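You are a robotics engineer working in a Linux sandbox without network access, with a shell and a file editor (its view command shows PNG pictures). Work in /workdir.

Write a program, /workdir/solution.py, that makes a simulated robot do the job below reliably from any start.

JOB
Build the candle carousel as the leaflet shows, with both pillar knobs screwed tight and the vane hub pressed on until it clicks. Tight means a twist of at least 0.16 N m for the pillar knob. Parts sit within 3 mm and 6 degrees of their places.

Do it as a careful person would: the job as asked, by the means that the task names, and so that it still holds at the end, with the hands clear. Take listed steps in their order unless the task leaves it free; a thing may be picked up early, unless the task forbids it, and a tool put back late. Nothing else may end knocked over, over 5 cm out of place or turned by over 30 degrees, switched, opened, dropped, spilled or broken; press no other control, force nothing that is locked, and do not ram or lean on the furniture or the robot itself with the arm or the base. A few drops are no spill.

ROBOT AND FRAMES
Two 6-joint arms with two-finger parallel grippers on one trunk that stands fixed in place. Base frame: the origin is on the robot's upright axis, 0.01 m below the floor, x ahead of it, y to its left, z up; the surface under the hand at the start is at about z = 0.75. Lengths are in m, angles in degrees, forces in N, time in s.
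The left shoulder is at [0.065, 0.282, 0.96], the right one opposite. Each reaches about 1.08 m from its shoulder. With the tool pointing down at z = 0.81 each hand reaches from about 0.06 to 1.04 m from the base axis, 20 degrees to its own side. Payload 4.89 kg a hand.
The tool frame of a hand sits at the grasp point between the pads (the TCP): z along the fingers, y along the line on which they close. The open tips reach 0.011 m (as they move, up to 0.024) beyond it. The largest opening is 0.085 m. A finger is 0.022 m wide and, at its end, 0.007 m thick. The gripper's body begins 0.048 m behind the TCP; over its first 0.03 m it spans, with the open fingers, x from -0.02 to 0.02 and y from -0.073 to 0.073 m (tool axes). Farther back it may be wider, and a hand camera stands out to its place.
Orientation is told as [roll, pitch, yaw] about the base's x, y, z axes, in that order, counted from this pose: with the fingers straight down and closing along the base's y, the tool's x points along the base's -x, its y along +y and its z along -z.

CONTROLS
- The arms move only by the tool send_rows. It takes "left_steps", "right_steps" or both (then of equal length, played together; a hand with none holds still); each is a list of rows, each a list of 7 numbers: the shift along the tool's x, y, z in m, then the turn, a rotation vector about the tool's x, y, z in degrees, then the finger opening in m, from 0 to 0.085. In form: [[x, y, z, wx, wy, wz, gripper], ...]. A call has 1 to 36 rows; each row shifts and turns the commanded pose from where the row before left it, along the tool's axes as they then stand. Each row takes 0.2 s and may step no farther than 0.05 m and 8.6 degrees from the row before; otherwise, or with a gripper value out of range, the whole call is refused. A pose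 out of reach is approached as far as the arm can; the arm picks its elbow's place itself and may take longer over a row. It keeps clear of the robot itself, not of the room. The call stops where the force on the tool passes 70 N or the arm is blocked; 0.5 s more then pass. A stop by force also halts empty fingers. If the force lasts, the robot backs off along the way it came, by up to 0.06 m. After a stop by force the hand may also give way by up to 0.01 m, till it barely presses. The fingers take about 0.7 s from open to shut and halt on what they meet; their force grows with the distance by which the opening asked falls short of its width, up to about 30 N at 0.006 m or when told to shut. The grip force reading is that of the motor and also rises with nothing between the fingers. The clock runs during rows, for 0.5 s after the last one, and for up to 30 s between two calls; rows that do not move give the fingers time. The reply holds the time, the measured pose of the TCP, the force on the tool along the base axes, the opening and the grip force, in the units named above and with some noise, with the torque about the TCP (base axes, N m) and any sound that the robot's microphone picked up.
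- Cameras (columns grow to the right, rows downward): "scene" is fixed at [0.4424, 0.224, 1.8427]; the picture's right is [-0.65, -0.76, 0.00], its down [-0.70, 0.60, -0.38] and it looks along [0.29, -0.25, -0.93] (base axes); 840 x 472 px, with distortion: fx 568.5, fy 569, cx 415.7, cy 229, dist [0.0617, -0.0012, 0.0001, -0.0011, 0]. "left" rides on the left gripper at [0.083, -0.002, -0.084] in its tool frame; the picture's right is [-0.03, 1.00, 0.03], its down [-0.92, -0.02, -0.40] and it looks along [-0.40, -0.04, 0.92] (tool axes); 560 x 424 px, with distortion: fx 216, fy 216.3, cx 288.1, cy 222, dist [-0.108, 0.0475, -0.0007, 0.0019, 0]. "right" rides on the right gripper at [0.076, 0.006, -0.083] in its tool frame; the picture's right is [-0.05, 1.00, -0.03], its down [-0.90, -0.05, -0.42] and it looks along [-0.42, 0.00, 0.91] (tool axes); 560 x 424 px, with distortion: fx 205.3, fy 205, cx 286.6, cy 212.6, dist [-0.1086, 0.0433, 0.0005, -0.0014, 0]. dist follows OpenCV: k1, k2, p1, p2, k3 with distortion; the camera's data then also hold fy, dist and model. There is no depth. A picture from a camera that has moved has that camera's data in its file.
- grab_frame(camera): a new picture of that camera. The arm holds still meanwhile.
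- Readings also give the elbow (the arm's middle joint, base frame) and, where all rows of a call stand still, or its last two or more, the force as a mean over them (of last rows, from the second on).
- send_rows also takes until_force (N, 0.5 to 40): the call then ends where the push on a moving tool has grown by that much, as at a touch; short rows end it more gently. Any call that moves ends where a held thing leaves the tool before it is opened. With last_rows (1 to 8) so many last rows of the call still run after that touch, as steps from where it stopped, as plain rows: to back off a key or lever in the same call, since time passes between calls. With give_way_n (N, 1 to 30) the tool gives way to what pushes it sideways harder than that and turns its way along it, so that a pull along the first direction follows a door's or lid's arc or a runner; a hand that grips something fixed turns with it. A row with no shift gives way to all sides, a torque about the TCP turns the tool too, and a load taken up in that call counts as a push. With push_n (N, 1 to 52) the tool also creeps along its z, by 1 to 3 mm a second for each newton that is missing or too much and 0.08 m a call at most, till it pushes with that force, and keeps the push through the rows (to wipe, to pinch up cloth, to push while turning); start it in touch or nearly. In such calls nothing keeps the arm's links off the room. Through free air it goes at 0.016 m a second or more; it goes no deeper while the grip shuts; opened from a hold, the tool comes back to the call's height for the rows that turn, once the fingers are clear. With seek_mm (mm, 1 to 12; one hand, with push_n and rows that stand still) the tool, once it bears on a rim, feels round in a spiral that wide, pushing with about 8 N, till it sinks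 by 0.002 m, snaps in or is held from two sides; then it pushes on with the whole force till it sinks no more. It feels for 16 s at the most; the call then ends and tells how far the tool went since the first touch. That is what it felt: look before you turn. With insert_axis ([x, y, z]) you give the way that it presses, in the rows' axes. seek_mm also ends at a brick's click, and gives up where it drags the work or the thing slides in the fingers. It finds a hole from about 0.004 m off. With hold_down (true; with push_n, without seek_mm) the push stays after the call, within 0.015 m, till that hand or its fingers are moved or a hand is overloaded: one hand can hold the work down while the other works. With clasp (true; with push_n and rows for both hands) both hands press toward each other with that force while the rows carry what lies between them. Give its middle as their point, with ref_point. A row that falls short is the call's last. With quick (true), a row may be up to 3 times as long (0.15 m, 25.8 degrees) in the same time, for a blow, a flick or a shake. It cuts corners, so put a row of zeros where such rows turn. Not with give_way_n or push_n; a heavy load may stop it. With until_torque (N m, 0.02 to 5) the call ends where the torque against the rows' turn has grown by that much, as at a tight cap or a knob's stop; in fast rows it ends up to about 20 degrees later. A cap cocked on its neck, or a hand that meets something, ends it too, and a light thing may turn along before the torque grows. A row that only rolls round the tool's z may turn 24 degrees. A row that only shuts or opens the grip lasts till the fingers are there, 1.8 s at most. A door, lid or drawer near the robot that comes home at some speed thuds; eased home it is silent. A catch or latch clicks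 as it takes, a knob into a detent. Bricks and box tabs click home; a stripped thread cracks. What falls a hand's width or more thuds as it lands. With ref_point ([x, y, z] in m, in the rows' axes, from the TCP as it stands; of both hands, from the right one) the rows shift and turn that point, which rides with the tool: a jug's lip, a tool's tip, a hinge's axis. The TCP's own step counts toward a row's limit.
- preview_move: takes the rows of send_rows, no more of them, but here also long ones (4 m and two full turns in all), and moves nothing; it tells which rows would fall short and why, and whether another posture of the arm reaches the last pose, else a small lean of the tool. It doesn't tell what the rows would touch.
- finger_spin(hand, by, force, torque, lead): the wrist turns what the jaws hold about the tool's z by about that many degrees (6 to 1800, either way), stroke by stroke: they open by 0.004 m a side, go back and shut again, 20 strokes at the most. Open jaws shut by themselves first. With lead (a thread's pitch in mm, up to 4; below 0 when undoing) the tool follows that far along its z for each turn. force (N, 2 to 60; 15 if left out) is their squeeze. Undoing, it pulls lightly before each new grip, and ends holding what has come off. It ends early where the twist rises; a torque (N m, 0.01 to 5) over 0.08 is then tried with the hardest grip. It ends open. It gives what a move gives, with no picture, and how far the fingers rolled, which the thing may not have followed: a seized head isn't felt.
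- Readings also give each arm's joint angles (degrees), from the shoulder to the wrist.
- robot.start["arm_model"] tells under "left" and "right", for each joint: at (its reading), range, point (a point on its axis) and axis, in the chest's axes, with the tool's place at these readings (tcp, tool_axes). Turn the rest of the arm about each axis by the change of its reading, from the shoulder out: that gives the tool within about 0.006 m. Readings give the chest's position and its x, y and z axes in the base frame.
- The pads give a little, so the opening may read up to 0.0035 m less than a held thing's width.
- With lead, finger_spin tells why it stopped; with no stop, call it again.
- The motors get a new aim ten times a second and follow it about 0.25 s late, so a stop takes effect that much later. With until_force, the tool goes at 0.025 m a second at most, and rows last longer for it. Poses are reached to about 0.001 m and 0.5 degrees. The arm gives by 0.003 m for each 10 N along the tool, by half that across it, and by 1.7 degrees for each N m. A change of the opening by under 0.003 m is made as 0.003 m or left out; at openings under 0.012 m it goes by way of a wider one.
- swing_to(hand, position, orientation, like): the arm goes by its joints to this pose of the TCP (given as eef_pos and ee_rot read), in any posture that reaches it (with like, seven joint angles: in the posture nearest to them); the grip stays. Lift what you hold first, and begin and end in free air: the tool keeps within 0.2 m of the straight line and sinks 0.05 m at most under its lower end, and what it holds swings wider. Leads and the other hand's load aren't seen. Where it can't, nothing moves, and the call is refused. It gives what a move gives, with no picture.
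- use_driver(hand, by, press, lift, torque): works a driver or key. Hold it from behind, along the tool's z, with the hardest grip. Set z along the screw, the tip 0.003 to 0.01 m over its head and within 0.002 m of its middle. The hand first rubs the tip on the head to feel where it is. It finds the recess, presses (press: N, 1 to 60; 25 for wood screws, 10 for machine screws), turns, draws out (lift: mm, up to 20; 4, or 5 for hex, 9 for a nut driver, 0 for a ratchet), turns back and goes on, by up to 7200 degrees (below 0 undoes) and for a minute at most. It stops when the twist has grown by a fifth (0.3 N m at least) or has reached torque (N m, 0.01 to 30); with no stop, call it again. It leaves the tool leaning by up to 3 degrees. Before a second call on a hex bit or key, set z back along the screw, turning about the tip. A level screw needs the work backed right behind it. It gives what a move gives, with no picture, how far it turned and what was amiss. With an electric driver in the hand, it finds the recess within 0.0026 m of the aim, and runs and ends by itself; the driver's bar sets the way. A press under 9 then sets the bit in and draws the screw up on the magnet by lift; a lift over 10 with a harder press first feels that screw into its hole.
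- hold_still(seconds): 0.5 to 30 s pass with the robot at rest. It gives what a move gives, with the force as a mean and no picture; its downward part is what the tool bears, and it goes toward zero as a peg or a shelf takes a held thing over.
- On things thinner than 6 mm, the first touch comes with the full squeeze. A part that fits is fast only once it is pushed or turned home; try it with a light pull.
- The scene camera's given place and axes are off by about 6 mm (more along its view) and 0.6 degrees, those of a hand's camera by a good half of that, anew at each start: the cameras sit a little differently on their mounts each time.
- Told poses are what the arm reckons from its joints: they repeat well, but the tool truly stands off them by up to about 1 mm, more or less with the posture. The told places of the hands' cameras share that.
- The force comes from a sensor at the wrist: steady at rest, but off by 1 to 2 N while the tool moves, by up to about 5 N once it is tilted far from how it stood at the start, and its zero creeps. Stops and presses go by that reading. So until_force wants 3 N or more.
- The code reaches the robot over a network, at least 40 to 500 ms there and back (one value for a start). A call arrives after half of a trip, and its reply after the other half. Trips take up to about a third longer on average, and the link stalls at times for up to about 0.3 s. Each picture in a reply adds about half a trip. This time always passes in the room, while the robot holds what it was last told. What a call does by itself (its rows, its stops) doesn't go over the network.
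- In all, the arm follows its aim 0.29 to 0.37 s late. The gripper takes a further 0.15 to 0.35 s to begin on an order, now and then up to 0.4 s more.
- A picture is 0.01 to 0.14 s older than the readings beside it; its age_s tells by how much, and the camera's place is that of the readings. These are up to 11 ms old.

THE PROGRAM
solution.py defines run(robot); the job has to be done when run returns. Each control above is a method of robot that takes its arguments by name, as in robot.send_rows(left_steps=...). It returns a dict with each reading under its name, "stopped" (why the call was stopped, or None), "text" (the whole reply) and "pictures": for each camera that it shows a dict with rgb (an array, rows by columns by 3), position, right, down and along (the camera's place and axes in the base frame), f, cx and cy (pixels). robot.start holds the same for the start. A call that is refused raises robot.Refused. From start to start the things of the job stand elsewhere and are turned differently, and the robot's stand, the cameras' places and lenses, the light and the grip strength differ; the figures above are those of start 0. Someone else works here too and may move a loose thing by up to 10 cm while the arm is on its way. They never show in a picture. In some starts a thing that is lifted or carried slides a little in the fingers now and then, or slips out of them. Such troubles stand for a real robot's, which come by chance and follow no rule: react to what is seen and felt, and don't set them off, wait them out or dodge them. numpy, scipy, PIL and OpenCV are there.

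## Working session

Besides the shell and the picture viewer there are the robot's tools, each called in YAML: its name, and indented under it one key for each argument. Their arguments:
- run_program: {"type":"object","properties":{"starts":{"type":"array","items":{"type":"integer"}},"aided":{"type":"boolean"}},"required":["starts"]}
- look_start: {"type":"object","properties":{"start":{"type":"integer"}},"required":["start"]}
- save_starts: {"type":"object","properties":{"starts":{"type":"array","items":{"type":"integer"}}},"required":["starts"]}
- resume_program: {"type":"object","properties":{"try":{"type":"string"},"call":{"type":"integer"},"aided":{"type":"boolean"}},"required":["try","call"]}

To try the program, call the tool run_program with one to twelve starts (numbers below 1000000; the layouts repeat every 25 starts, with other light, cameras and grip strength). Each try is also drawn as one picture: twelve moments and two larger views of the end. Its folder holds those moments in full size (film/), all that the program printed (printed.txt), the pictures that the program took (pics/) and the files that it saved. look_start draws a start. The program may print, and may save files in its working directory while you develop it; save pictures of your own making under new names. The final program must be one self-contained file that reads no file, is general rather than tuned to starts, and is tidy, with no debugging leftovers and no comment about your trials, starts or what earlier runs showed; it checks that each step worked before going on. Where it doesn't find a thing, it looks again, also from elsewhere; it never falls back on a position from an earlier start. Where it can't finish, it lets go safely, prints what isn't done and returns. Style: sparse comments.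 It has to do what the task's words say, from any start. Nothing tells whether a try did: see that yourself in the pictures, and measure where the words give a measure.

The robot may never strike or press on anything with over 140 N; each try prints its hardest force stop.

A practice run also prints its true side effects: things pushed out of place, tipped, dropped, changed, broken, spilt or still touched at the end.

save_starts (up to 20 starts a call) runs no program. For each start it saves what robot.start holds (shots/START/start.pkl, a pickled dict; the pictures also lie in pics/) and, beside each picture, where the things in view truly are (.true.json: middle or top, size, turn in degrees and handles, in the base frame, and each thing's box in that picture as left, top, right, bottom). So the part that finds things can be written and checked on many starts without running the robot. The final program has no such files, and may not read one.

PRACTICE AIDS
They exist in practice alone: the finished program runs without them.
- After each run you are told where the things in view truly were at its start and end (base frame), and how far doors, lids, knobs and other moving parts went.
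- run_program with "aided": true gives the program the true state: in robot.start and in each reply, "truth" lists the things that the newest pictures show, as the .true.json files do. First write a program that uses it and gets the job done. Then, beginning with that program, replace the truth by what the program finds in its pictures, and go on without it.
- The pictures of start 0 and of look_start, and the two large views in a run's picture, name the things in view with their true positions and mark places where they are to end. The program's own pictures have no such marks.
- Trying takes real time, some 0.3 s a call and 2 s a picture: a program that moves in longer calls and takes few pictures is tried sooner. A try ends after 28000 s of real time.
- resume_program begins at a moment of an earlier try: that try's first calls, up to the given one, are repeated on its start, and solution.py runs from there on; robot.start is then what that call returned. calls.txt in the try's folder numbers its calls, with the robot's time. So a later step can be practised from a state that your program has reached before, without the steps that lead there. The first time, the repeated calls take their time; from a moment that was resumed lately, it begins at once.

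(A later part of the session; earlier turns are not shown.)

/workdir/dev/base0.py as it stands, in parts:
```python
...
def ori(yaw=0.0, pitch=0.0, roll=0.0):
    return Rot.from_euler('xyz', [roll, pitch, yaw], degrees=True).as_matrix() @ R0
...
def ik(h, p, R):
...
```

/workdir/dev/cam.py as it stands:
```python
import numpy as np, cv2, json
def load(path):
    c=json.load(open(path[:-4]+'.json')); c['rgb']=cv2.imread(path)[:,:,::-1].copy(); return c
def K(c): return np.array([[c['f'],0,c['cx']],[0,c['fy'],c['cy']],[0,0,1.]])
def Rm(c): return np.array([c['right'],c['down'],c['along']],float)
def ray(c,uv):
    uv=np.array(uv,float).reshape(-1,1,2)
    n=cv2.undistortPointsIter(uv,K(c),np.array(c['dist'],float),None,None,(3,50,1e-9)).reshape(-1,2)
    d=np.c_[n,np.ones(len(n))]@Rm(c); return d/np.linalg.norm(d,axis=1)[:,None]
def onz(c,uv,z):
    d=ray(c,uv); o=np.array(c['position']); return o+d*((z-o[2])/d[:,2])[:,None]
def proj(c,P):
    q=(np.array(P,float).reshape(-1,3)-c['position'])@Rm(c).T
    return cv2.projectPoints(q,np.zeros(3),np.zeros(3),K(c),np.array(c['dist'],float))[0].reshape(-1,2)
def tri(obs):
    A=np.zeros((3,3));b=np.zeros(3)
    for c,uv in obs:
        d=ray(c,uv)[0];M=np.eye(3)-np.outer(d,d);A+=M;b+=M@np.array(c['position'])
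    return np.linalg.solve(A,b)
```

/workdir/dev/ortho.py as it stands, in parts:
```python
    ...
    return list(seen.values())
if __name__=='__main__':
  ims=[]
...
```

View /workdir/tmp/a.png

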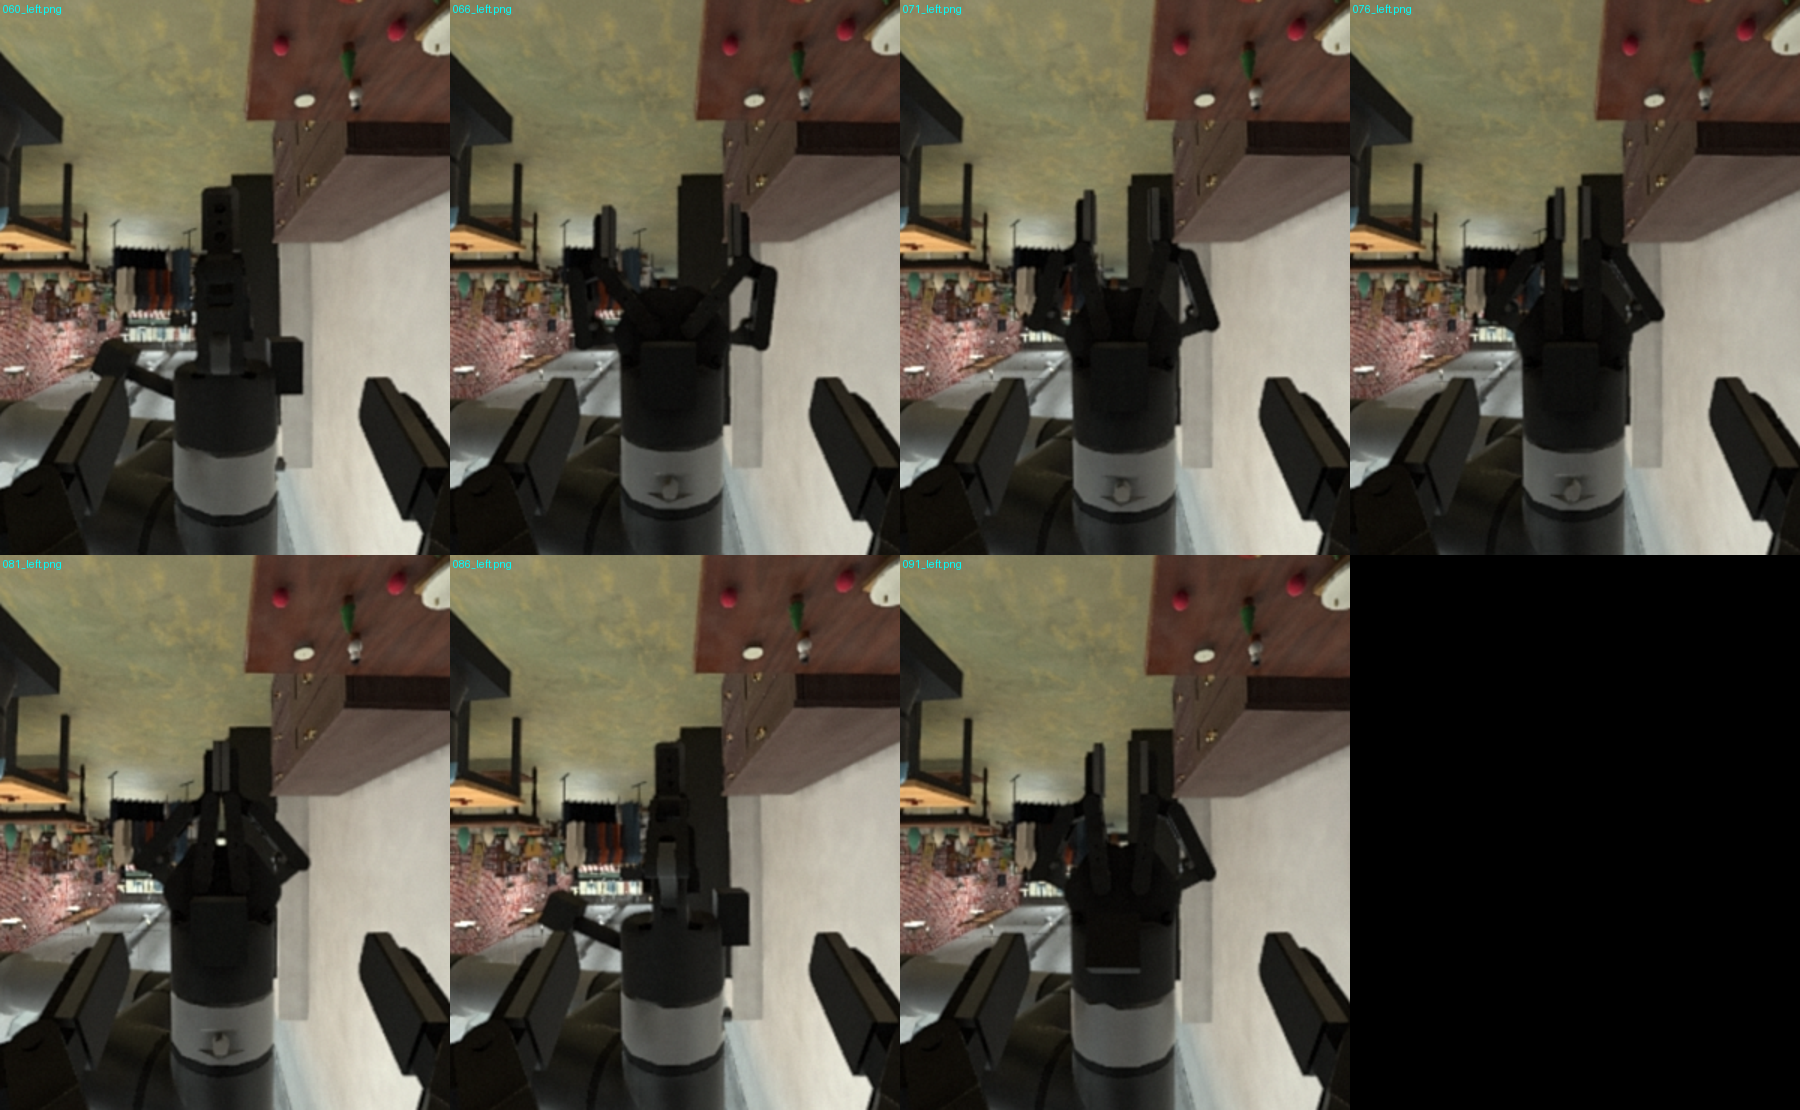

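```bash
cd /workdir; cat > dev/base1.py <<'E'
import math, time, pickle
import numpy as np
import cv2
from scipy.spatial.transform import Rotation as Rot
E
sed -n '/^R0 =/,/^class Bot/p' dev/base0.py | head -n -1 >> dev/base1.py; sed -n '/^def ik/,/^def campose/p' dev/base0.py | head -n -1 >> dev/base1.py; cat >> dev/base1.py <<'E'
def rv(w): return Rot.from_rotvec(w).as_matrix()
class Arm:
    def __init__(s, robot, h):
        s.r=robot; s.h=h; s.last=robot.start; s.p,s.R=s.pose(); s.g=0.085
        c=robot.start['pictures'].get(h)
        if c: s.cp=s.R.T@(c['position']-s.p); s.ca=s.R.T@c['along']
    def pose(s):
        e = s.last[s.h + '_ee_rot']
        return np.array(s.last[s.h + '_eef_pos']), ori(e[2], e[1], e[0])
    def __getitem__(s,k): return s.last[s.h+'_'+k]
    def show(s,tag=''):
        extra={k:v for k,v in s.last.items() if not k.startswith(('left_','right_','chest','left j','right j')) and k not in('text','t','truth','pictures','stopped')}
        print(tag,s.last['t'],s['eef_pos'],s['ee_rot'],'F',s['wrist_force'],s['ft_torque'],'g',s['opening'],s['grasp_force'],(s.last['stopped'] or '')[:90],extra or '',flush=True)
    def send(s,rows,**kw):
        for i in range(0,len(rows),36):
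            s.last=s.r.send_rows(**{s.h+'_steps':rows[i:i+36]},**kw)
            if s.last['stopped'] or 'push_n' in kw:
                s.p,s.R=s.pose(); s.show('  stop'); break
    def go(s,p,R=None,g=None,step=.045,**kw):
        p=np.array(p,float); R=s.R if R is None else R
        if g is not None: s.g=g
        c=np.cross(s.R[:,2],R[:,2]); n=np.linalg.norm(c); sw=c/(n+1e-12)*math.atan2(n,s.R[:,2]@R[:,2])
        tw=Rot.from_matrix((rv(sw)@s.R).T@R).as_rotvec()[2]
        qa,qb=ik(s.h,s.p,s.R),ik(s.h,p,R)
        if qb is None: print('UNREACHABLE',p); return
        if qa is not None:
            d=math.radians(qb[6]-qa[6])*(1 if s.h=='right' else -1); tw+=2*math.pi*round((d-tw)/2/math.pi)
        n=max(1,math.ceil(np.linalg.norm(p-s.p)/step),math.ceil(math.degrees(math.hypot(np.linalg.norm(sw),tw))/8.3))
        Rs=[rv(sw*i/n)@s.R@rv([0,0,tw*i/n]) for i in range(n+1)]
        rows=[[*map(float,Rs[i].T@(p-s.p)/n),*map(float,Rot.from_matrix(Rs[i].T@Rs[i+1]).as_rotvec(degrees=True)),s.g] for i in range(n)]
        s.p,s.R=p,R; s.send(rows,**kw)
    def by(s,d,**kw): s.go(s.p+d,**kw)
    def grip(s,g):
        s.g=g; s.send([[0,0,0,0,0,0,g]]*2)
    def pic(s,tag=None):
        r=s.r.grab_frame(camera=s.h); c=r['pictures'][s.h]
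        if tag: pickle.dump(dict(c,tool=s.pose(),g=s['opening'],hand=s.h,truth=r.get('truth')),open(tag+'.pkl','wb'))
        return r
    def view(s,target,dist,R,tag=None,g=None):
        s.go(np.array(target)-R@(s.ca*dist+s.cp),R,g); return s.pic(tag)
E
cd dev; python3 -c "
from cam import *
L=lambda n:load(f'../runs/006_start0/pics/{n}_right.png')
u=lambda x,y:[140+(x%450)/1.5,90+(y%360)/1.5]
print('hub',tri([(L('054'),u(343,166)),(L('056'),u(770,203))]))
print('knob',tri([(L('060'),u(1165,210)),(L('063'),u(1610,198)),(L('054'),u(27,77))]))
print('knob2',tri([(L('066'),u(284,607)),(L('069'),u(720,559)),(L('073'),u(1324,541))]))
print('tea',tri([(L('079'),u(221,912)),(L('081'),u(671,917)),(L('075'),u(1481,408))]))
"
cd ..; cat dev/base1.py > solution.py; cat >> solution.py <<'E'
def run(robot):
    L,Rr=Arm(robot,'left'),Arm(robot,'right'); z=.75
    S=np.array([0.62,-0.1,1.1])
    L.go([0.6,0.35,1.15],ori(-90,-65))
    for name,xy,h,pitch,g,mid,d in (('tea',(.700,-.485),.026,0,.055,.008,.13),('knob',(.6237,-.352),.028,0,.05,.012,.13),('snow',(.79,-.451),.042,0,.05,.03,.13),('tree',(.745,-.362),.038,0,.05,.03,.13),
             ('hub',(.702,-.203),.043,0,.04,.02,.14),('pillar',(.913,-.175),.11,-20,.05,.068,.15),('turn',(.871,-.291),.115,-45,.04,.09,.19)):
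        R=ori(0,pitch); P=np.array([*xy,z+h])
        Rr.go([*xy,1.0],R,g); Rr.go(P+[0,0,.03] if name!='turn' else P+[-.04,0,.12]); 
        if name=='turn': Rr.go(P+[-.05,0,.05])
        Rr.go(P,step=.01); Rr.pic(name+'_a'); Rr.grip(0); Rr.show(name); Rr.pic(name+'_b')
        Rr.by([0,0,.05],step=.01); Rr.show(' lifted'); Rr.go([*xy,1.05]); Rr.go(S); Rr.pic(name+'_c')
        c=S+[0,0,mid-h]
        L.view(c,d+.03,ori(-90,-65),name+'_side')
        L.view(c,.3,ori(-90,-65))
        if pitch==0:
            Rr.go(S,ori(90)); L.view(c,d+.01,ori(-90,-65),name+'_front'); L.view(c,.3,ori(-90,-65))
        Q=rv([math.radians(65),0,0]); Rr.go(S,Q@R); c=S+Q@[0,0,-h]
        L.view(c,d,ori(-90,-85),name+'_under'); L.view(S,.4,ori(-90,-65)); Rr.show(' shown')
        Rr.go(S,R); Rr.go([*xy,1.05]); Rr.go(P+[0,0,.04]); Rr.go(P-[0,0,.002],step=.005,until_force=4); Rr.grip(g)
        if name=='turn': Rr.go(P+[-.05,0,.05]); Rr.by([0,0,.1])
        Rr.go([*xy,1.0])
    Rr.go([.75,-.2,1.0],ori())
    for i in range(14): Rr.by([0,.0002,0]); print(Rr['eef_pos'],Rr['ee_rot'],Rr['joint angles'])
    for i in range(14): Rr.by([0,-.0002,0]); print(Rr['eef_pos'],Rr['ee_rot'],Rr['joint angles'])
    for i in range(14): Rr.by([.0002,0,0]); print(Rr['eef_pos'],Rr['ee_rot'],Rr['joint angles'])
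E
```

```text
hub [ 0.68024285 -0.19344327  0.78799049]
knob [ 0.63651667 -0.34344942  0.75871292]
knob2 [ 0.80502863 -0.32174576  0.75995381]
tea [ 0.70126318 -0.4847008   0.7647878 ]
```

```bash
cd /workdir; sed -i 's/(.6237,-.352)/(.6353,-.3437)/; s/(.702,-.203),.043/(.679,-.1937),.044/' solution.py
```

```text
(no output)
```

run_program:
  starts: [0]
  aided: true

```text
start 0: the program ran to its end; ended at 386 s after 247 calls; force stops 0; side effects: none; picture: runs/008_start0/film.png
truly, at the start (base frame, m): carousel base middle [0.814, 0.0, 0.828], turned -112.0 degrees; turntable middle [0.871, -0.291, 0.841], turned -156.0 degrees; snowman middle [0.79, -0.451, 0.78], turned 172.0 degrees; fir tree middle [0.803, -0.23, 0.78], turned -24.0 degrees; fir tree middle [0.745, -0.362, 0.78], turned -88.0 degrees; pillar middle [0.913, -0.175, 0.818], turned 172.0 degrees; pillar middle [0.904, -0.233, 0.818], turned -43.0 degrees; crossbar middle [0.686, 0.061, 0.756], turned -101.0 degrees; vane middle [0.753, 0.45, 0.756], turned -86.0 degrees; vane middle [0.651, 0.302, 0.761], turned -105.0 degrees; vane middle [0.762, 0.176, 0.756], turned -90.0 degrees; vane middle [0.893, 0.326, 0.772], turned 0.0 degrees; vane middle [0.972, 0.23, 0.756], turned -41.0 degrees; vane middle [0.93, 0.143, 0.756], turned -3.0 degrees; cream tealight middle [0.7, -0.485, 0.758], turned -44.0 degrees; cream tealight middle [1.027, -0.339, 0.758], turned -135.0 degrees
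truly, at the end (base frame, m): carousel base middle [0.814, 0.0, 0.828], turned -112.0 degrees; turntable middle [0.871, -0.291, 0.841], turned -156.0 degrees; snowman middle [0.789, -0.451, 0.78], turned 172.0 degrees; fir tree middle [0.803, -0.23, 0.78], turned -24.0 degrees; fir tree middle [0.744, -0.366, 0.78], turned -79.0 degrees; pillar middle [0.914, -0.176, 0.818], turned 167.0 degrees; pillar middle [0.904, -0.233, 0.818], turned -43.0 degrees; crossbar middle [0.686, 0.061, 0.756], turned -101.0 degrees; vane middle [0.753, 0.45, 0.756], turned -86.0 degrees; vane middle [0.651, 0.302, 0.761], turned -105.0 degrees; vane middle [0.762, 0.176, 0.756], turned -90.0 degrees; vane middle [0.893, 0.326, 0.772], turned 0.0 degrees; vane middle [0.972, 0.23, 0.756], turned -41.0 degrees; vane middle [0.93, 0.143, 0.756], turned -3.0 degrees; cream tealight middle [0.7, -0.485, 0.758], turned -44.0 degrees; cream tealight middle [1.027, -0.339, 0.758], turned -135.0 degrees
.7509, -0.1968, 0.999] [0.1, 0.0, -0.3] [7.2, 32.6, 0.0, 68.7, 101.4, 90.0, 7.5]
[0.7509, -0.1968, 0.999] [0.0, 0.0, -0.3] [7.2, 32.6, 0.0, 68.7, 101.4, 90.0, 7.5]
[0.7509, -0.1968, 0.999] [0.0, 0.0, -0.3] [7.2, 32.6, 0.0, 68.7, 101.4, 90.0, 7.5]
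[0.7509, -0.1968, 0.999] [0.0, 0.0, -0.3] [7.2, 32.6, 0.0, 68.7, 101.4, 90.0, 7.5]
[0.7509, -0.1968, 0.999] [0.0, 0.0, -0.3] [7.2, 32.6, 0.0, 68.7, 101.4, 90.0, 7.5]
[0.7509, -0.1968, 0.999] [0.0, 0.0, -0.3] [7.2, 32.6, 0.0, 68.7, 101.4, 90.0, 7.5]
[0.7509, -0.1968, 0.999] [0.1, 0.0, -0.3] [7.2, 32.6, 0.0, 68.7, 101.4, 90.0, 7.5]
[0.7509, -0.1968, 0.999] [0.0, 0.0, -0.3] [7.2, 32.6, 0.0, 68.7, 101.4, 90.0, 7.5]
[0.751, -0.1983, 0.999] [0.1, 0.0, -0.3] [7.1, 32.6, 0.0, 68.8, 101.4, 89.9, 7.4]
[0.7509, -0.1982, 0.999] [0.0, 0.0, -0.3] [7.1, 32.6, 0.0, 68.8, 101.4, 90.0, 7.4]
[0.7509, -0.1982, 0.999] [0.0, 0.0, -0.3] [7.1, 32.6, 0.0, 68.8, 101.4, 90.0, 7.4]
[0.7509, -0.1982, 0.999] [0.1, 0.0, -0.3] [7.1, 32.6, 0.0, 68.8, 101.4, 90.0, 7.4]
[0.7509, -0.1982, 0.999] [0.0, 0.0, -0.3] [7.1, 32.6, 0.0, 68.8, 101.4, 90.0, 7.4]
[0.7509, -0.1982, 0.999] [0.0, 0.0, -0.3] [7.1, 32.6, 0.0, 68.8, 101.4, 90.0, 7.4]
[0.7509, -0.1982, 0.999] [0.1, 0.0, -0.3] [7.1, 32.6, 0.0, 68.8, 101.4, 90.0, 7.4]
[0.7512, -0.1998, 0.9989] [0.1, 0.0, -0.3] [7.0, 32.5, 0.0, 68.9, 101.4, 89.9, 7.3]
[0.7512, -0.1997, 0.9989] [0.0, 0.0, -0.3] [7.0, 32.5, 0.0, 68.9, 101.4, 90.0, 7.3]
[0.7512, -0.1997, 0.999] [0.1, 0.0, -0.3] [7.0, 32.5, 0.0, 68.9, 101.4, 90.0, 7.3]
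[0.7518, -0.1987, 0.9989] [0.0, 0.0, -0.3] [7.1, 32.6, 0.0, 68.7, 101.3, 90.0, 7.4]
[0.7518, -0.1988, 0.999] [0.0, 0.0, -0.3] [7.1, 32.6, 0.0, 68.7, 101.3, 90.0, 7.3]
[0.7518, -0.1988, 0.9989] [0.0, 0.0, -0.3] [7.1, 32.6, 0.0, 68.7, 101.3, 90.0, 7.3]
[0.7518, -0.1988, 0.9989] [0.0, 0.0, -0.3] [7.1, 32.6, 0.0, 68.7, 101.3, 90.0, 7.4]
[0.7527, -0.1997, 0.9991] [0.1, 0.0, -0.3] [7.0, 32.7, 0.0, 68.5, 101.3, 90.0, 7.3]
[0.7527, -0.1996, 0.9991] [0.0, 0.0, -0.3] [7.0, 32.7, 0.0, 68.5, 101.3, 90.0, 7.3]
[0.7527, -0.1996, 0.9991] [0.0, 0.0, -0.3] [7.0, 32.7, 0.0, 68.5, 101.3, 90.0, 7.3]
[0.7527, -0.1996, 0.9991] [0.0, 0.0, -0.3] [7.0, 32.7, 0.0, 68.5, 101.3, 90.0, 7.3]
[0.7532, -0.1988, 0.9991] [0.0, 0.0, -0.3] [7.1, 32.8, 0.0, 68.3, 101.2, 90.0, 7.3]
[0.7532, -0.1988, 0.9992] [0.0, 0.0, -0.3] [7.1, 32.8, 0.0, 68.3, 101.2, 90.0, 7.3]
[0.7532, -0.1988, 0.9992] [0.1, 0.0, -0.3] [7.1, 32.8, 0.0, 68.3, 101.2, 90.0, 7.3]
[0.7541, -0.1997, 0.9991] [0.1, 0.0, -0.3] [7.0, 32.9, 0.0, 68.2, 101.2, 90.0, 7.3]
```

```bash
cd /workdir; grep -v shown runs/008_start0/printed.txt | head -36 | cut -c1-150; cd dev;  python3 -c "
import pickle,cv2,numpy as np,os
ims=[]
for n in 'tea knob snow tree hub pillar turn'.split():
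  for k in ('b','side','front','under'):
    f=f'../runs/008_start0/{n}_{k}.pkl'
    if not os.path.exists(f): continue
    im=pickle.load(open(f,'rb'))['rgb'][:,:,::-1]
    r=60 if n not in('pillar','turn') else 110
    cy=222 if k!='b' else 260
    ims.append(cv2.resize(im[cy-r:cy+r,288-r:288+r][::-1,::-1],(300,300),interpolation=cv2.INTER_CUBIC))
while len(ims)%6: ims.append(ims[0]*0)
cv2.imwrite('../tmp/a.png',np.vstack([np.hstack(ims[i:i+6]) for i in range(0,len(ims),6)]))"
```

```text
tea 11.8 [0.7001, -0.4845, 0.776] [0.0, 0.0, 0.0] F [0.4, -0.3, 0.2] [0.04, 0.06, 0.0] g 0.0372 29.8  
 lifted 14.2 [0.7, -0.4849, 0.8253] [0.0, 0.0, 0.0] F [0.5, -0.3, 0.1] [0.04, 0.08, -0.01] g 0.0372 29.9  
  stop 56.4 [0.6995, -0.4846, 0.7758] [0.0, 0.1, 0.0] F [0.7, 0.3, 0.6] [-0.05, 0.07, -0.02] g 0.0372 30.3 stopped in row 9 (right hand): the force on
knob 67.7 [0.6353, -0.3445, 0.778] [0.0, 0.1, 0.0] F [-0.1, -0.1, 0.9] [-0.01, 0.0, -0.01] g 0.0252 30.2  
 lifted 70.1 [0.6349, -0.3444, 0.828] [0.0, 0.1, 0.0] F [0.4, -0.4, -0.5] [0.04, 0.06, -0.04] g 0.0252 29.8  
  stop 106.4 [0.6346, -0.3441, 0.778] [0.3, 0.0, 0.0] F [0.0, -0.5, 0.6] [0.06, -0.01, -0.01] g 0.0252 29.8 stopped in row 9 (right hand): the force o
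snow 117.3 [0.7889, -0.451, 0.7921] [-0.1, -0.1, -0.1] F [0.4, -0.7, 0.9] [0.08, 0.06, -0.02] g 0.0231 29.5  
 lifted 119.8 [0.7887, -0.4511, 0.8421] [-0.1, 0.0, -0.1] F [0.5, -0.8, -0.1] [0.1, 0.08, -0.03] g 0.0231 29.6  
  stop 154.4 [0.7885, -0.4513, 0.7919] [0.0, 0.1, -0.3] F [0.5, -0.2, 1.7] [0.03, 0.12, -0.01] g 0.0231 29.9 stopped in row 9 (right hand): the force 
tree 165.9 [0.7444, -0.3617, 0.7886] [0.0, 0.1, 0.2] F [0.2, -0.8, 1.5] [0.11, 0.0, 0.0] g 0.0249 29.6  
 lifted 168.3 [0.7443, -0.3618, 0.8374] [0.0, 0.1, 0.2] F [0.1, -0.3, 0.7] [0.03, 0.02, -0.01] g 0.0249 30.3  
  stop 204.0 [0.7441, -0.362, 0.8007] [-0.2, 0.0, -0.1] F [0.2, -0.9, 1.5] [0.14, 0.04, -0.03] g 0.0204 29.9 stopped in row 8 (right hand): the force 
hub 215.1 [0.6786, -0.1935, 0.7951] [0.3, 0.0, -0.1] F [0.1, -0.6, 0.8] [0.06, 0.02, 0.0] g 0.0 20.1  
 lifted 217.6 [0.6786, -0.1934, 0.8438] [0.3, 0.0, -0.1] F [0.1, -0.2, -0.1] [0.01, 0.04, -0.02] g 0.0 20.0  
pillar 262.4 [0.9123, -0.1752, 0.8597] [0.3, -20.0, 0.0] F [0.1, -0.1, 2.6] [0.0, 0.17, -0.01] g 0.0237 29.8  
 lifted 264.8 [0.9125, -0.175, 0.9101] [0.3, -20.0, 0.0] F [0.3, 0.4, 1.4] [-0.07, 0.15, -0.05] g 0.0237 30.1  
  stop 290.9 [0.9134, -0.1755, 0.8597] [0.0, -19.9, 0.1] F [-0.4, 0.0, 2.9] [0.0, 0.06, -0.03] g 0.0231 30.1 stopped in row 9 (right hand): the force 
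turn 304.5 [0.8704, -0.2905, 0.8647] [0.2, -44.9, -0.1] F [-1.5, 1.6, 3.9] [-0.1, 0.25, -0.15] g 0.0135 30.0  
 lifted 307.0 [0.8703, -0.2906, 0.9148] [0.2, -44.8, -0.1] F [-1.0, 1.1, 2.2] [-0.09, 0.22, -0.14] g 0.0135 30.0  
  stop 333.0 [0.8698, -0.2904, 0.8648] [0.4, -45.1, -0.1] F [-0.9, 1.4, 3.7] [-0.1, 0.23, -0.14] g 0.0135 30.2 stopped in row 9 (right hand): the forc
[0.7505, -0.1991, 0.999] [0.1, 0.0, -0.3] [7.1, 32.4, 0.0, 69.0, 101.5, 90.0, 7.4]
[0.7511, -0.1983, 0.9992] [0.0, 0.0, -0.3] [7.1, 32.6, 0.0, 68.8, 101.4, 90.0, 7.4]
[0.7511, -0.1984, 0.9991] [0.0, 0.0, -0.3] [7.1, 32.6, 0.0, 68.8, 101.4, 90.0, 7.4]
[0.7512, -0.1984, 0.9991] [0.0, 0.0, -0.3] [7.1, 32.6, 0.0, 68.8, 101.4, 90.0, 7.4]
[0.7511, -0.1984, 0.9991] [0.0, 0.0, -0.3] [7.1, 32.6, 0.0, 68.8, 101.4, 90.0, 7.4]
[0.7511, -0.1983, 0.9991] [0.1, 0.0, -0.3] [7.1, 32.6, 0.0, 68.8, 101.4, 90.0, 7.4]
[0.7511, -0.1984, 0.9991] [0.0, 0.0, -0.3] [7.1, 32.6, 0.0, 68.8, 101.4, 90.0, 7.4]
[0.7511, -0.1984, 0.9991] [0.0, 0.0, -0.3] [7.1, 32.6, 0.0, 68.8, 101.4, 90.0, 7.4]
[0.7509, -0.1967, 0.9991] [0.0, 0.0, -0.3] [7.3, 32.6, 0.0, 68.7, 101.4, 90.0, 7.5]
[0.7509, -0.1968, 0.999] [0.0, 0.0, -0.3] [7.2, 32.6, 0.0, 68.7, 101.4, 90.0, 7.5]
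[0.7509, -0.1968, 0.999] [0.0, 0.0, -0.3] [7.2, 32.6, 0.0, 68.7, 101.4, 90.0, 7.5]
[0.7509, -0.1968, 0.999] [0.0, 0.0, -0.3] [7.2, 32.6, 0.0, 68.7, 101.4, 90.0, 7.5]
[0.7509, -0.1968, 0.999] [0.1, 0.0, -0.3] [7.2, 32.6, 0.0, 68.7, 101.4, 90.0, 7.5]
[0.7509, -0.1968, 0.999] [0.0, 0.0, -0.3] [7.2, 32.6, 0.0, 68.7, 101.4, 90.0, 7.5]
[0.7509, -0.1968, 0.999] [0.0, 0.0, -0.3] [7.2, 32.6, 0.0, 68.7, 101.4, 90.0, 7.5]
[0.7509, -0.1968, 0.999] [0.0, 0.0, -0.3] [7.2, 32.6, 0.0, 68.7, 101.4, 90.0, 7.5]
```

View /workdir/tmp/a.png

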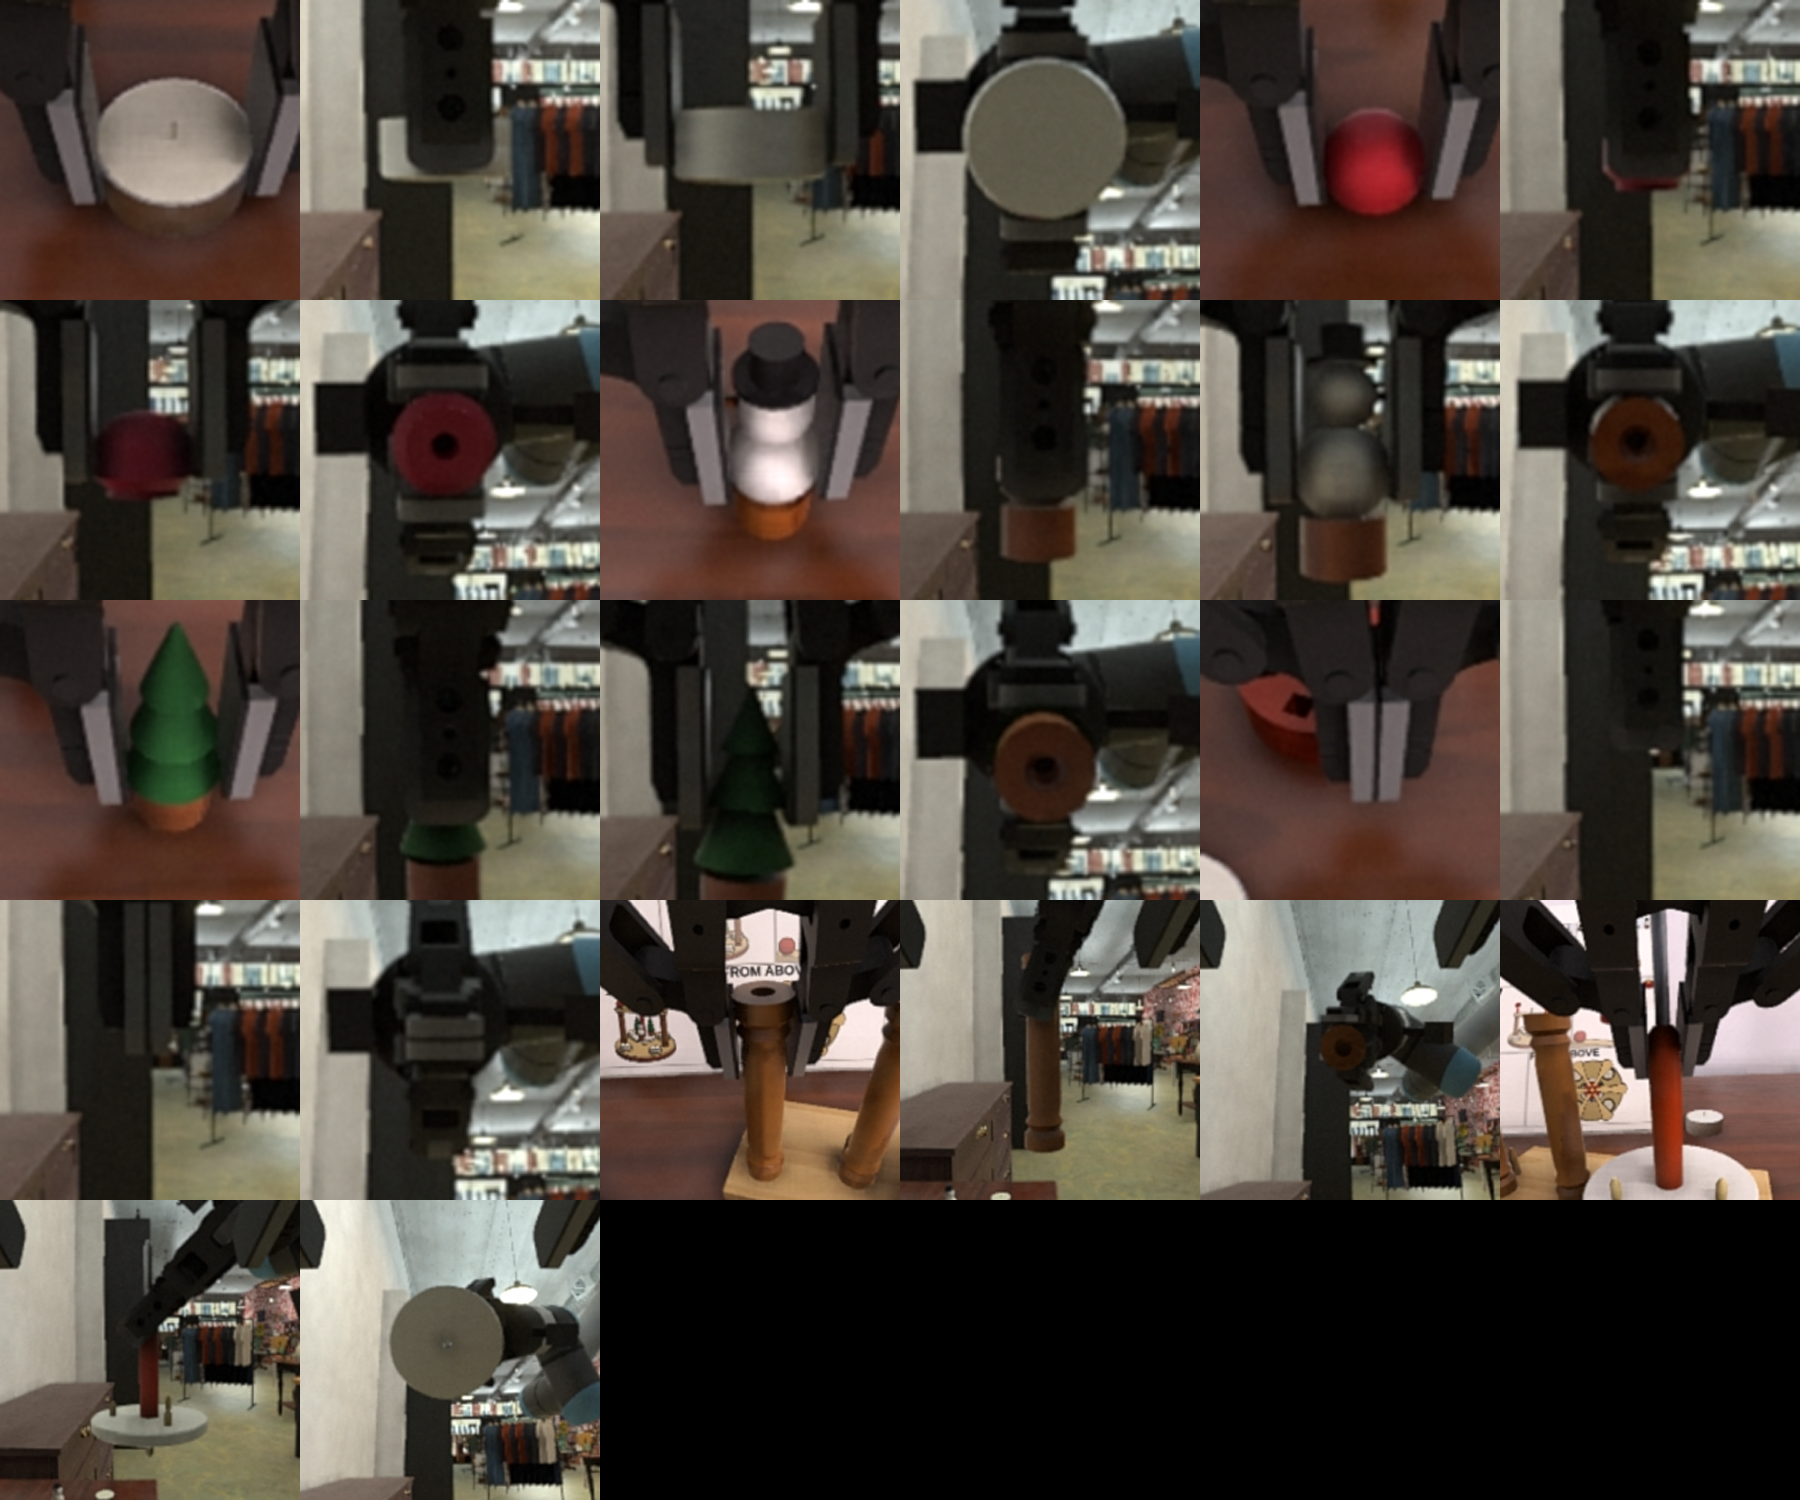

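```bash
cd /workdir/dev; cat > q.py <<'E'
from base1 import *
from cam import *
import glob
for s,runs in ((0,['005_start0','006_start0','007_start0','008_start0']),(25,['007_start25']),(50,['007_start50'])):
  st=pickle.load(open(f'../shots/{s}/start.pkl','rb'))
  for h in('left','right'):
    c=st['pictures'][h]; R=np.array(st['arm_model'][h]['tool_axes']).T; p=np.array(st[h+'_eef_pos'])
    Rc=R.T@Rm(c).T; pc=R.T@(c['position']-p); Q=[]
    for r in runs:
        for f in glob.glob(f'../runs/{r}/pics/*_{h}.json')[:]:
            if '/000_' in f: continue
            c=json.load(open(f)); Rt=Rm(c).T@Rc.T; q=ik(h,np.array(c['position'])-Rt@pc,Rt)
            if q is not None and q[3]>40: Q.append(np.radians(q))
    Q=np.array(Q); ds=np.arange(.001,.003,2e-8)
    print(s,h,len(Q),[ (lambda a:(round(ds[a.argmax()],7),round(a.max(),2)))(abs(np.exp(2j*np.pi*Q[:,j][None]/ds[:,None]).mean(1))) for j in (0,1,3,4,5,6)])
E
python3 q.py | sed 's/np.float64//g'; grep tiny ../runs/007_start{25,50}/printed.txt | cut -c30-100;  python3 -c "
import pickle,cv2,numpy as np
cv2.imwrite('../tmp/a.png',np.hstack([pickle.load(open(f'../runs/008_start0/{n}.pkl','rb'))['rgb'][:,:,::-1] for n in ('tree_c','hub_a','hub_c')]))"
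```

```text
0 left 57 [((0.0013233), (0.31)), ((0.0018583), (0.39)), ((0.0011658), (0.32)), ((0.0017356), (0.39)), ((0.0029974), (0.45)), ((0.0014994), (0.37))]
0 right 47 [((0.0028412), (0.46)), ((0.0019873), (0.4)), ((0.0023668), (0.5)), ((0.0027588), (0.45)), ((0.0016182), (0.49)), ((0.002746), (0.41))]
25 left 7 [((0.002071), (0.64)), ((0.0013012), (0.52)), ((0.0028131), (0.69)), ((0.0011208), (0.81)), ((0.0010519), (0.79)), ((0.0011494), (0.6))]
25 right 8 [((0.002904), (0.66)), ((0.0022568), (0.83)), ((0.0010007), (0.58)), ((0.0012953), (0.59)), ((0.003), (0.63)), ((0.0029215), (0.73))]
xt:tiny 18.5 [0.5242, -0.1978, 1.0121] [0.0, 0.0, 0.0] [-0.7, -0.2, -0.
xt:tiny 19.3 [0.5249, -0.1967, 1.0123] [0.0, 0.0, 0.0] [-0.4, -0.2, 0.1
xt:tiny 20.2 [0.524, -0.1962, 1.012] [0.0, 0.0, 0.0] [-0.2, -0.5, 0.2] 
xt:tiny 21.0 [0.524, -0.1963, 1.012] [0.0, 0.0, 0.0] [0.0, -0.3, 0.3] [
xt:tiny 21.8 [0.5241, -0.1963, 1.0121] [0.0, 0.0, 0.0] [-0.1, -0.5, 0.2
xt:tiny 23.9 [0.6271, -0.296, 1.0501] [0.0, -0.1, 0.0] [0.4, 0.5, 0.4] 
xt:tiny 25.0 [0.627, -0.296, 1.0501] [0.0, -0.1, 0.0] [0.3, 0.4, 0.1] [
xt:tiny 26.2 [0.6269, -0.2947, 1.0502] [0.0, -0.1, 0.0] [0.0, 0.1, 0.3]
xt:tiny 27.3 [0.6269, -0.2948, 1.0502] [0.0, -0.1, 0.0] [0.1, 0.0, 0.2]
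xt:tiny 28.4 [0.6269, -0.2948, 1.0502] [0.0, -0.1, 0.0] [0.1, -0.1, 0.3Traceback (most recent call last):
  File "/workdir/dev/q.py", line 5, in <module>
    st=pickle.load(open(f'../shots/{s}/start.pkl','rb'))
                   ~~~~^^^^^^^^^^^^^^^^^^^^^^^^^^^^^^^^
FileNotFoundError: [Errno 2] No such file or directory: '../shots/50/start.pkl'
```

View /workdir/tmp/a.png

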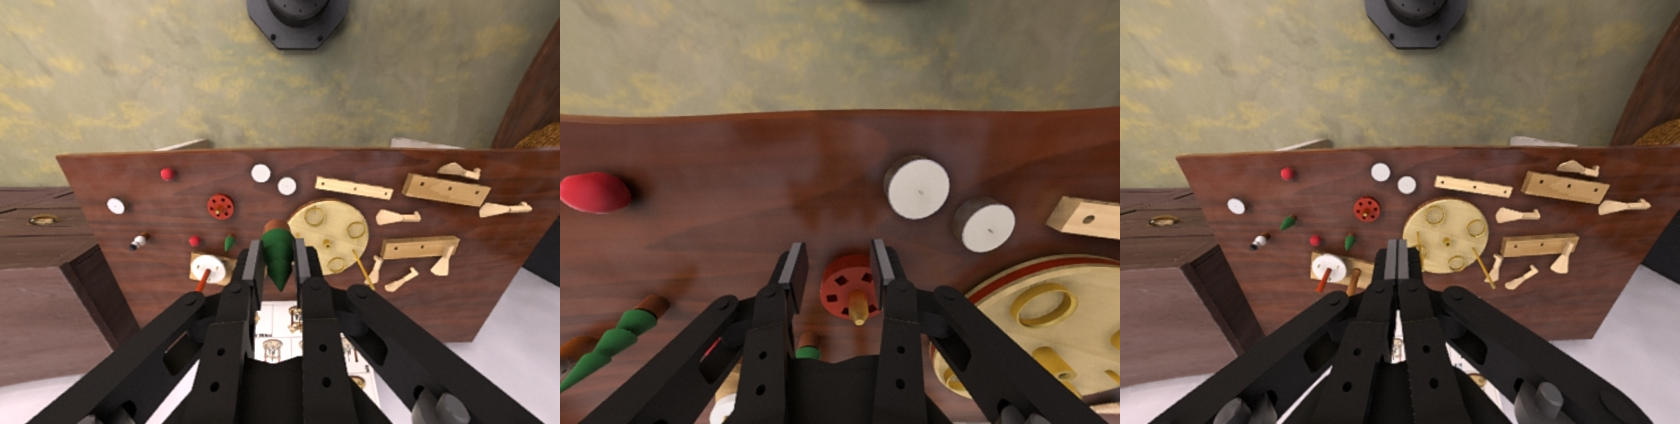

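```bash
mkdir -p /workdir/src; cd /workdir/src; cat > 01_geom.py <<'E'
"""Builds the candle carousel with two arms.

The parts are found by fitting their shapes to edges in the hand cameras'
pictures. Each is measured again in the fingers, set in place by touch, and
checked by sight before the next step of the leaflet begins.
"""
import itertools
import math

import cv2
import numpy as np
from scipy.spatial import ConvexHull, cKDTree
from scipy.spatial.transform import Rotation

cv2.setNumThreads(1)

MM = 0.001
DEG = math.pi / 180
X, Y, Z = np.eye(3)
norm = np.linalg.norm


class Trouble(Exception):
    """A step did not work."""


# ---------------------------------------------------------------- geometry

def frame(place=(0, 0, 0), turn=(0, 0, 0)):
    pose = np.eye(4)
    pose[:3, :3] = cv2.Rodrigues(np.asarray(turn, float))[0]
    pose[:3, 3] = place
    return pose


def inverse(pose):
    back = np.eye(4)
    back[:3, :3] = pose[:3, :3].T
    back[:3, 3] = -pose[:3, 3] @ pose[:3, :3]
    return back


def apply(pose, points):
    return np.asarray(points, float) @ pose[:3, :3].T + pose[:3, 3]


def shifted(pose, by):
    moved = pose.copy()
    moved[:3, 3] += by
    return moved


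def turned(pose, turn, about):
    return frame(about, turn) @ frame(-np.asarray(about)) @ pose


def turn_of(pose):
    return Rotation.from_matrix(pose[:3, :3]).as_rotvec()


def unit(v):
    return v / (norm(v, axis=-1, keepdims=True) + 1e-12)


def swing(a, b):
    """The shortest turn that takes direction a to direction b."""
    axis = np.cross(a, b)
    return unit(axis) * math.atan2(norm(axis), a @ b)


def heading(v):
    return math.atan2(v[1], v[0])


def polar(radius, angle, z=0.0):
    return np.array([radius * math.cos(angle), radius * math.sin(angle), z])


def wrap(angle, period=2 * math.pi):
    return (angle + period / 2) % period - period / 2


def lean(pose):
    return math.acos(np.clip(pose[2, 2], -1, 1))


def spread(a, b, spacing):
    count = max(1, round(norm(b - a) / spacing))
    return a + np.outer((np.arange(count) + 0.5) / count, b - a)


E
cat > 02_shapes.py <<'E'
# ------------------------------------------------------------------ shapes
# Shapes are written in millimetres.

def ring(radius, z, at=(0, 0, 0), sides=24):
    return np.array([polar(radius, 2 * math.pi * k / sides, z) for k in range(sides)]) + at


def lathe(*profile, at=(0, 0, 0), sides=24):
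    return np.vstack([ring(r, z, at, sides) for r, z in profile])


def block(xs, ys, zs):
    return np.array(list(itertools.product(xs, ys, zs)), float)


def square(half, at, angle=0.0):
    return apply(frame(at, Z * (angle + 45 * DEG)), ring(half * math.sqrt(2), 0, sides=4))


class Shape:
    """Convex pieces, each with a colour, and the outlines of holes in their tops."""

    def __init__(self, pieces, holes=(), spacing=1.5 * MM):
        self.pieces, edges, skin = [], [], []
        for colour, corners in pieces:
            hull = ConvexHull(corners * MM)
            points, normals = hull.points, hull.equations[:, :3]
            middle = (points.min(0) + points.max(0)) / 2
            planes = np.unique(hull.equations.round(6), axis=0)
            self.pieces.append((planes, middle, norm(points - middle, axis=1).max()))
            for i, k in itertools.product(range(len(normals)), range(3)):
                j = hull.neighbors[i, k]
                if i < j and normals[i] @ normals[j] < 0.9999:
                    a, b = points[np.delete(hull.simplices[i], k)]
                    sharp = normals[i] @ normals[j] < 0.5
                    edges += [[*p, *unit(b - a), *normals[i], *normals[j], sharp]
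                              for p in spread(a, b, spacing)]
        for outline in holes:
            for a, b in zip(outline * MM, np.roll(outline, 1, 0) * MM):
                edges += [[*p, *unit(b - a), *Z, *Z, 1] for p in spread(a, b, spacing * 0.7)]
        edges = np.array(edges)
        self.points, self.tangents = edges[:, 0:3], edges[:, 3:6]
        self.faces, self.sharp = (edges[:, 6:9], edges[:, 9:12]), edges[:, 12] > 0
        self.middle = (self.points.min(0) + self.points.max(0)) / 2
        self.radius = norm(self.points - self.middle, axis=1).max()

    def outline(self, eye, spacing):
        """Indices of the edge points that show from the eye."""
        view = eye - self.points
        a, b = ((face * view).sum(1) > 0 for face in self.faces)
        chosen = np.flatnonzero((a != b) | (a & self.sharp))
        if spacing > 1.5 * MM:
            chosen = chosen[(chosen * 0.618034) % 1 < 1.5 * MM / spacing]
        return chosen[~self.hides(eye, self.points[chosen], -0.15 * MM)]

    def hides(self, eye, points, margin):
        hidden = np.zeros(len(points), bool)
        rays = unit(points - eye)
        for planes, middle, radius in self.pieces:
            to = middle - eye
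            near = np.flatnonzero(~hidden & (to @ to - (rays @ to) ** 2 < (radius + 2 * margin) ** 2))
            if len(near):
                start = planes[:, :3] @ eye + planes[:, 3] - margin
                end = points[near] @ planes[:, :3].T + planes[:, 3] - margin
                cut = start / (start - end + 1e-15)
                enters = np.where(start > 0, np.where(end < 0, cut, 2), 0).max(1)
                leaves = np.where((start <= 0) & (end > 0), cut, 1).min(1)
                hidden[near] = enters < leaves
        return hidden


def tip_reach(opening):
    return math.sqrt(0.0575 ** 2 - (opening / 2 - 0.0057) ** 2) - 0.0337


E
cd ../dev; cat > rect.py <<'E'
from cam import *
import pickle
def rect(c,o,u,v,ur,vr,res=.0001,gain=1):
    U,V=np.meshgrid(np.arange(*ur,res*1000),np.arange(vr[1],vr[0],-res*1000))
    P=np.array(o)+U.reshape(-1,1)*np.array(u)/1000+V.reshape(-1,1)*np.array(v)/1000
    q=(P-c['position'])@Rm(c).T; x,y=q[:,0]/q[:,2],q[:,1]/q[:,2]; k1,k2,p1,p2,_=c['dist']; r=x*x+y*y; s=1+k1*r+k2*r*r
    uv=np.stack([(x*s+2*p1*x*y+p2*(r+2*x*x))*c['f']+c['cx'],(y*s+p1*(r+2*y*y)+2*p2*x*y)*c['fy']+c['cy']],1).astype(np.float32).reshape(*U.shape,2)
    im=cv2.remap(c['rgb'],uv,None,cv2.INTER_CUBIC)[:,:,::-1]; im=(255*(im/255.)**(1/gain)).astype(np.uint8).copy()
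    k=1/(res*1000)
    for a in range(-200,201,5):
        for b in range(-200,201,5):
            if ur[0]<=a<=ur[1] and vr[0]<=b<=vr[1]: cv2.circle(im,(int((a-ur[0])*k),int((vr[1]-b)*k)),1,(0,255,255) if a%10==0 and b%10==0 else (255,200,0),-1)
        if a%10==0:
            cv2.putText(im,str(a),(int((a-ur[0])*k)-6,12),0,.4,(0,255,0)); cv2.putText(im,str(a),(0,int((vr[1]-a)*k)+4),0,.4,(0,255,0))
    return im
def row(ims):
    h=max(i.shape[0] for i in ims); return np.hstack([np.pad(i,((0,h-i.shape[0]),(0,4),(0,0))) for i in ims])
def col(ims):
    h=max(i.shape[1] for i in ims); return np.vstack([np.pad(i,((0,4),(0,h-i.shape[1]),(0,0))) for i in ims])
if __name__=='__main__':
    P=lambda n:pickle.load(open(f'../runs/008_start0/{n}.pkl','rb'))
    def R(n,h,ur,vr,res):
        return rect(P(n),np.array([.62,-.1,1.1-h]),[1,0,0],[0,0,1],ur,vr,res,1.6)
    a=row([R('knob_front',.028,(-20,20),(-8,30),.0001),R('snow_front',.042,(-20,20),(-6,66),.0001),R('tree_front',.0507,(-20,20),(-6,66),.0001),
       rect(load('../runs/007_start0/pics/086_left.png'),[.5497,-.0998,1.1],[1,0,0],[0,0,1],(-110,70),(-30,190),.0003,1.8)])
    b=row([R('pillar_side',.098,(-25,25),(-8,120),.0002),R('turn_side',.103,(-50,50),(-10,166),.0002),
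       rect(load('../runs/007_start0/pics/076_left.png'),[.5508,-.1,1.1],[1,0,0],[0,0,1],(-85,85),(-30,140),.0002,1.8)])
    cv2.imwrite('../tmp/a.png',col([a,b]))
E
python3 rect.py
```

```text
(no output)
```

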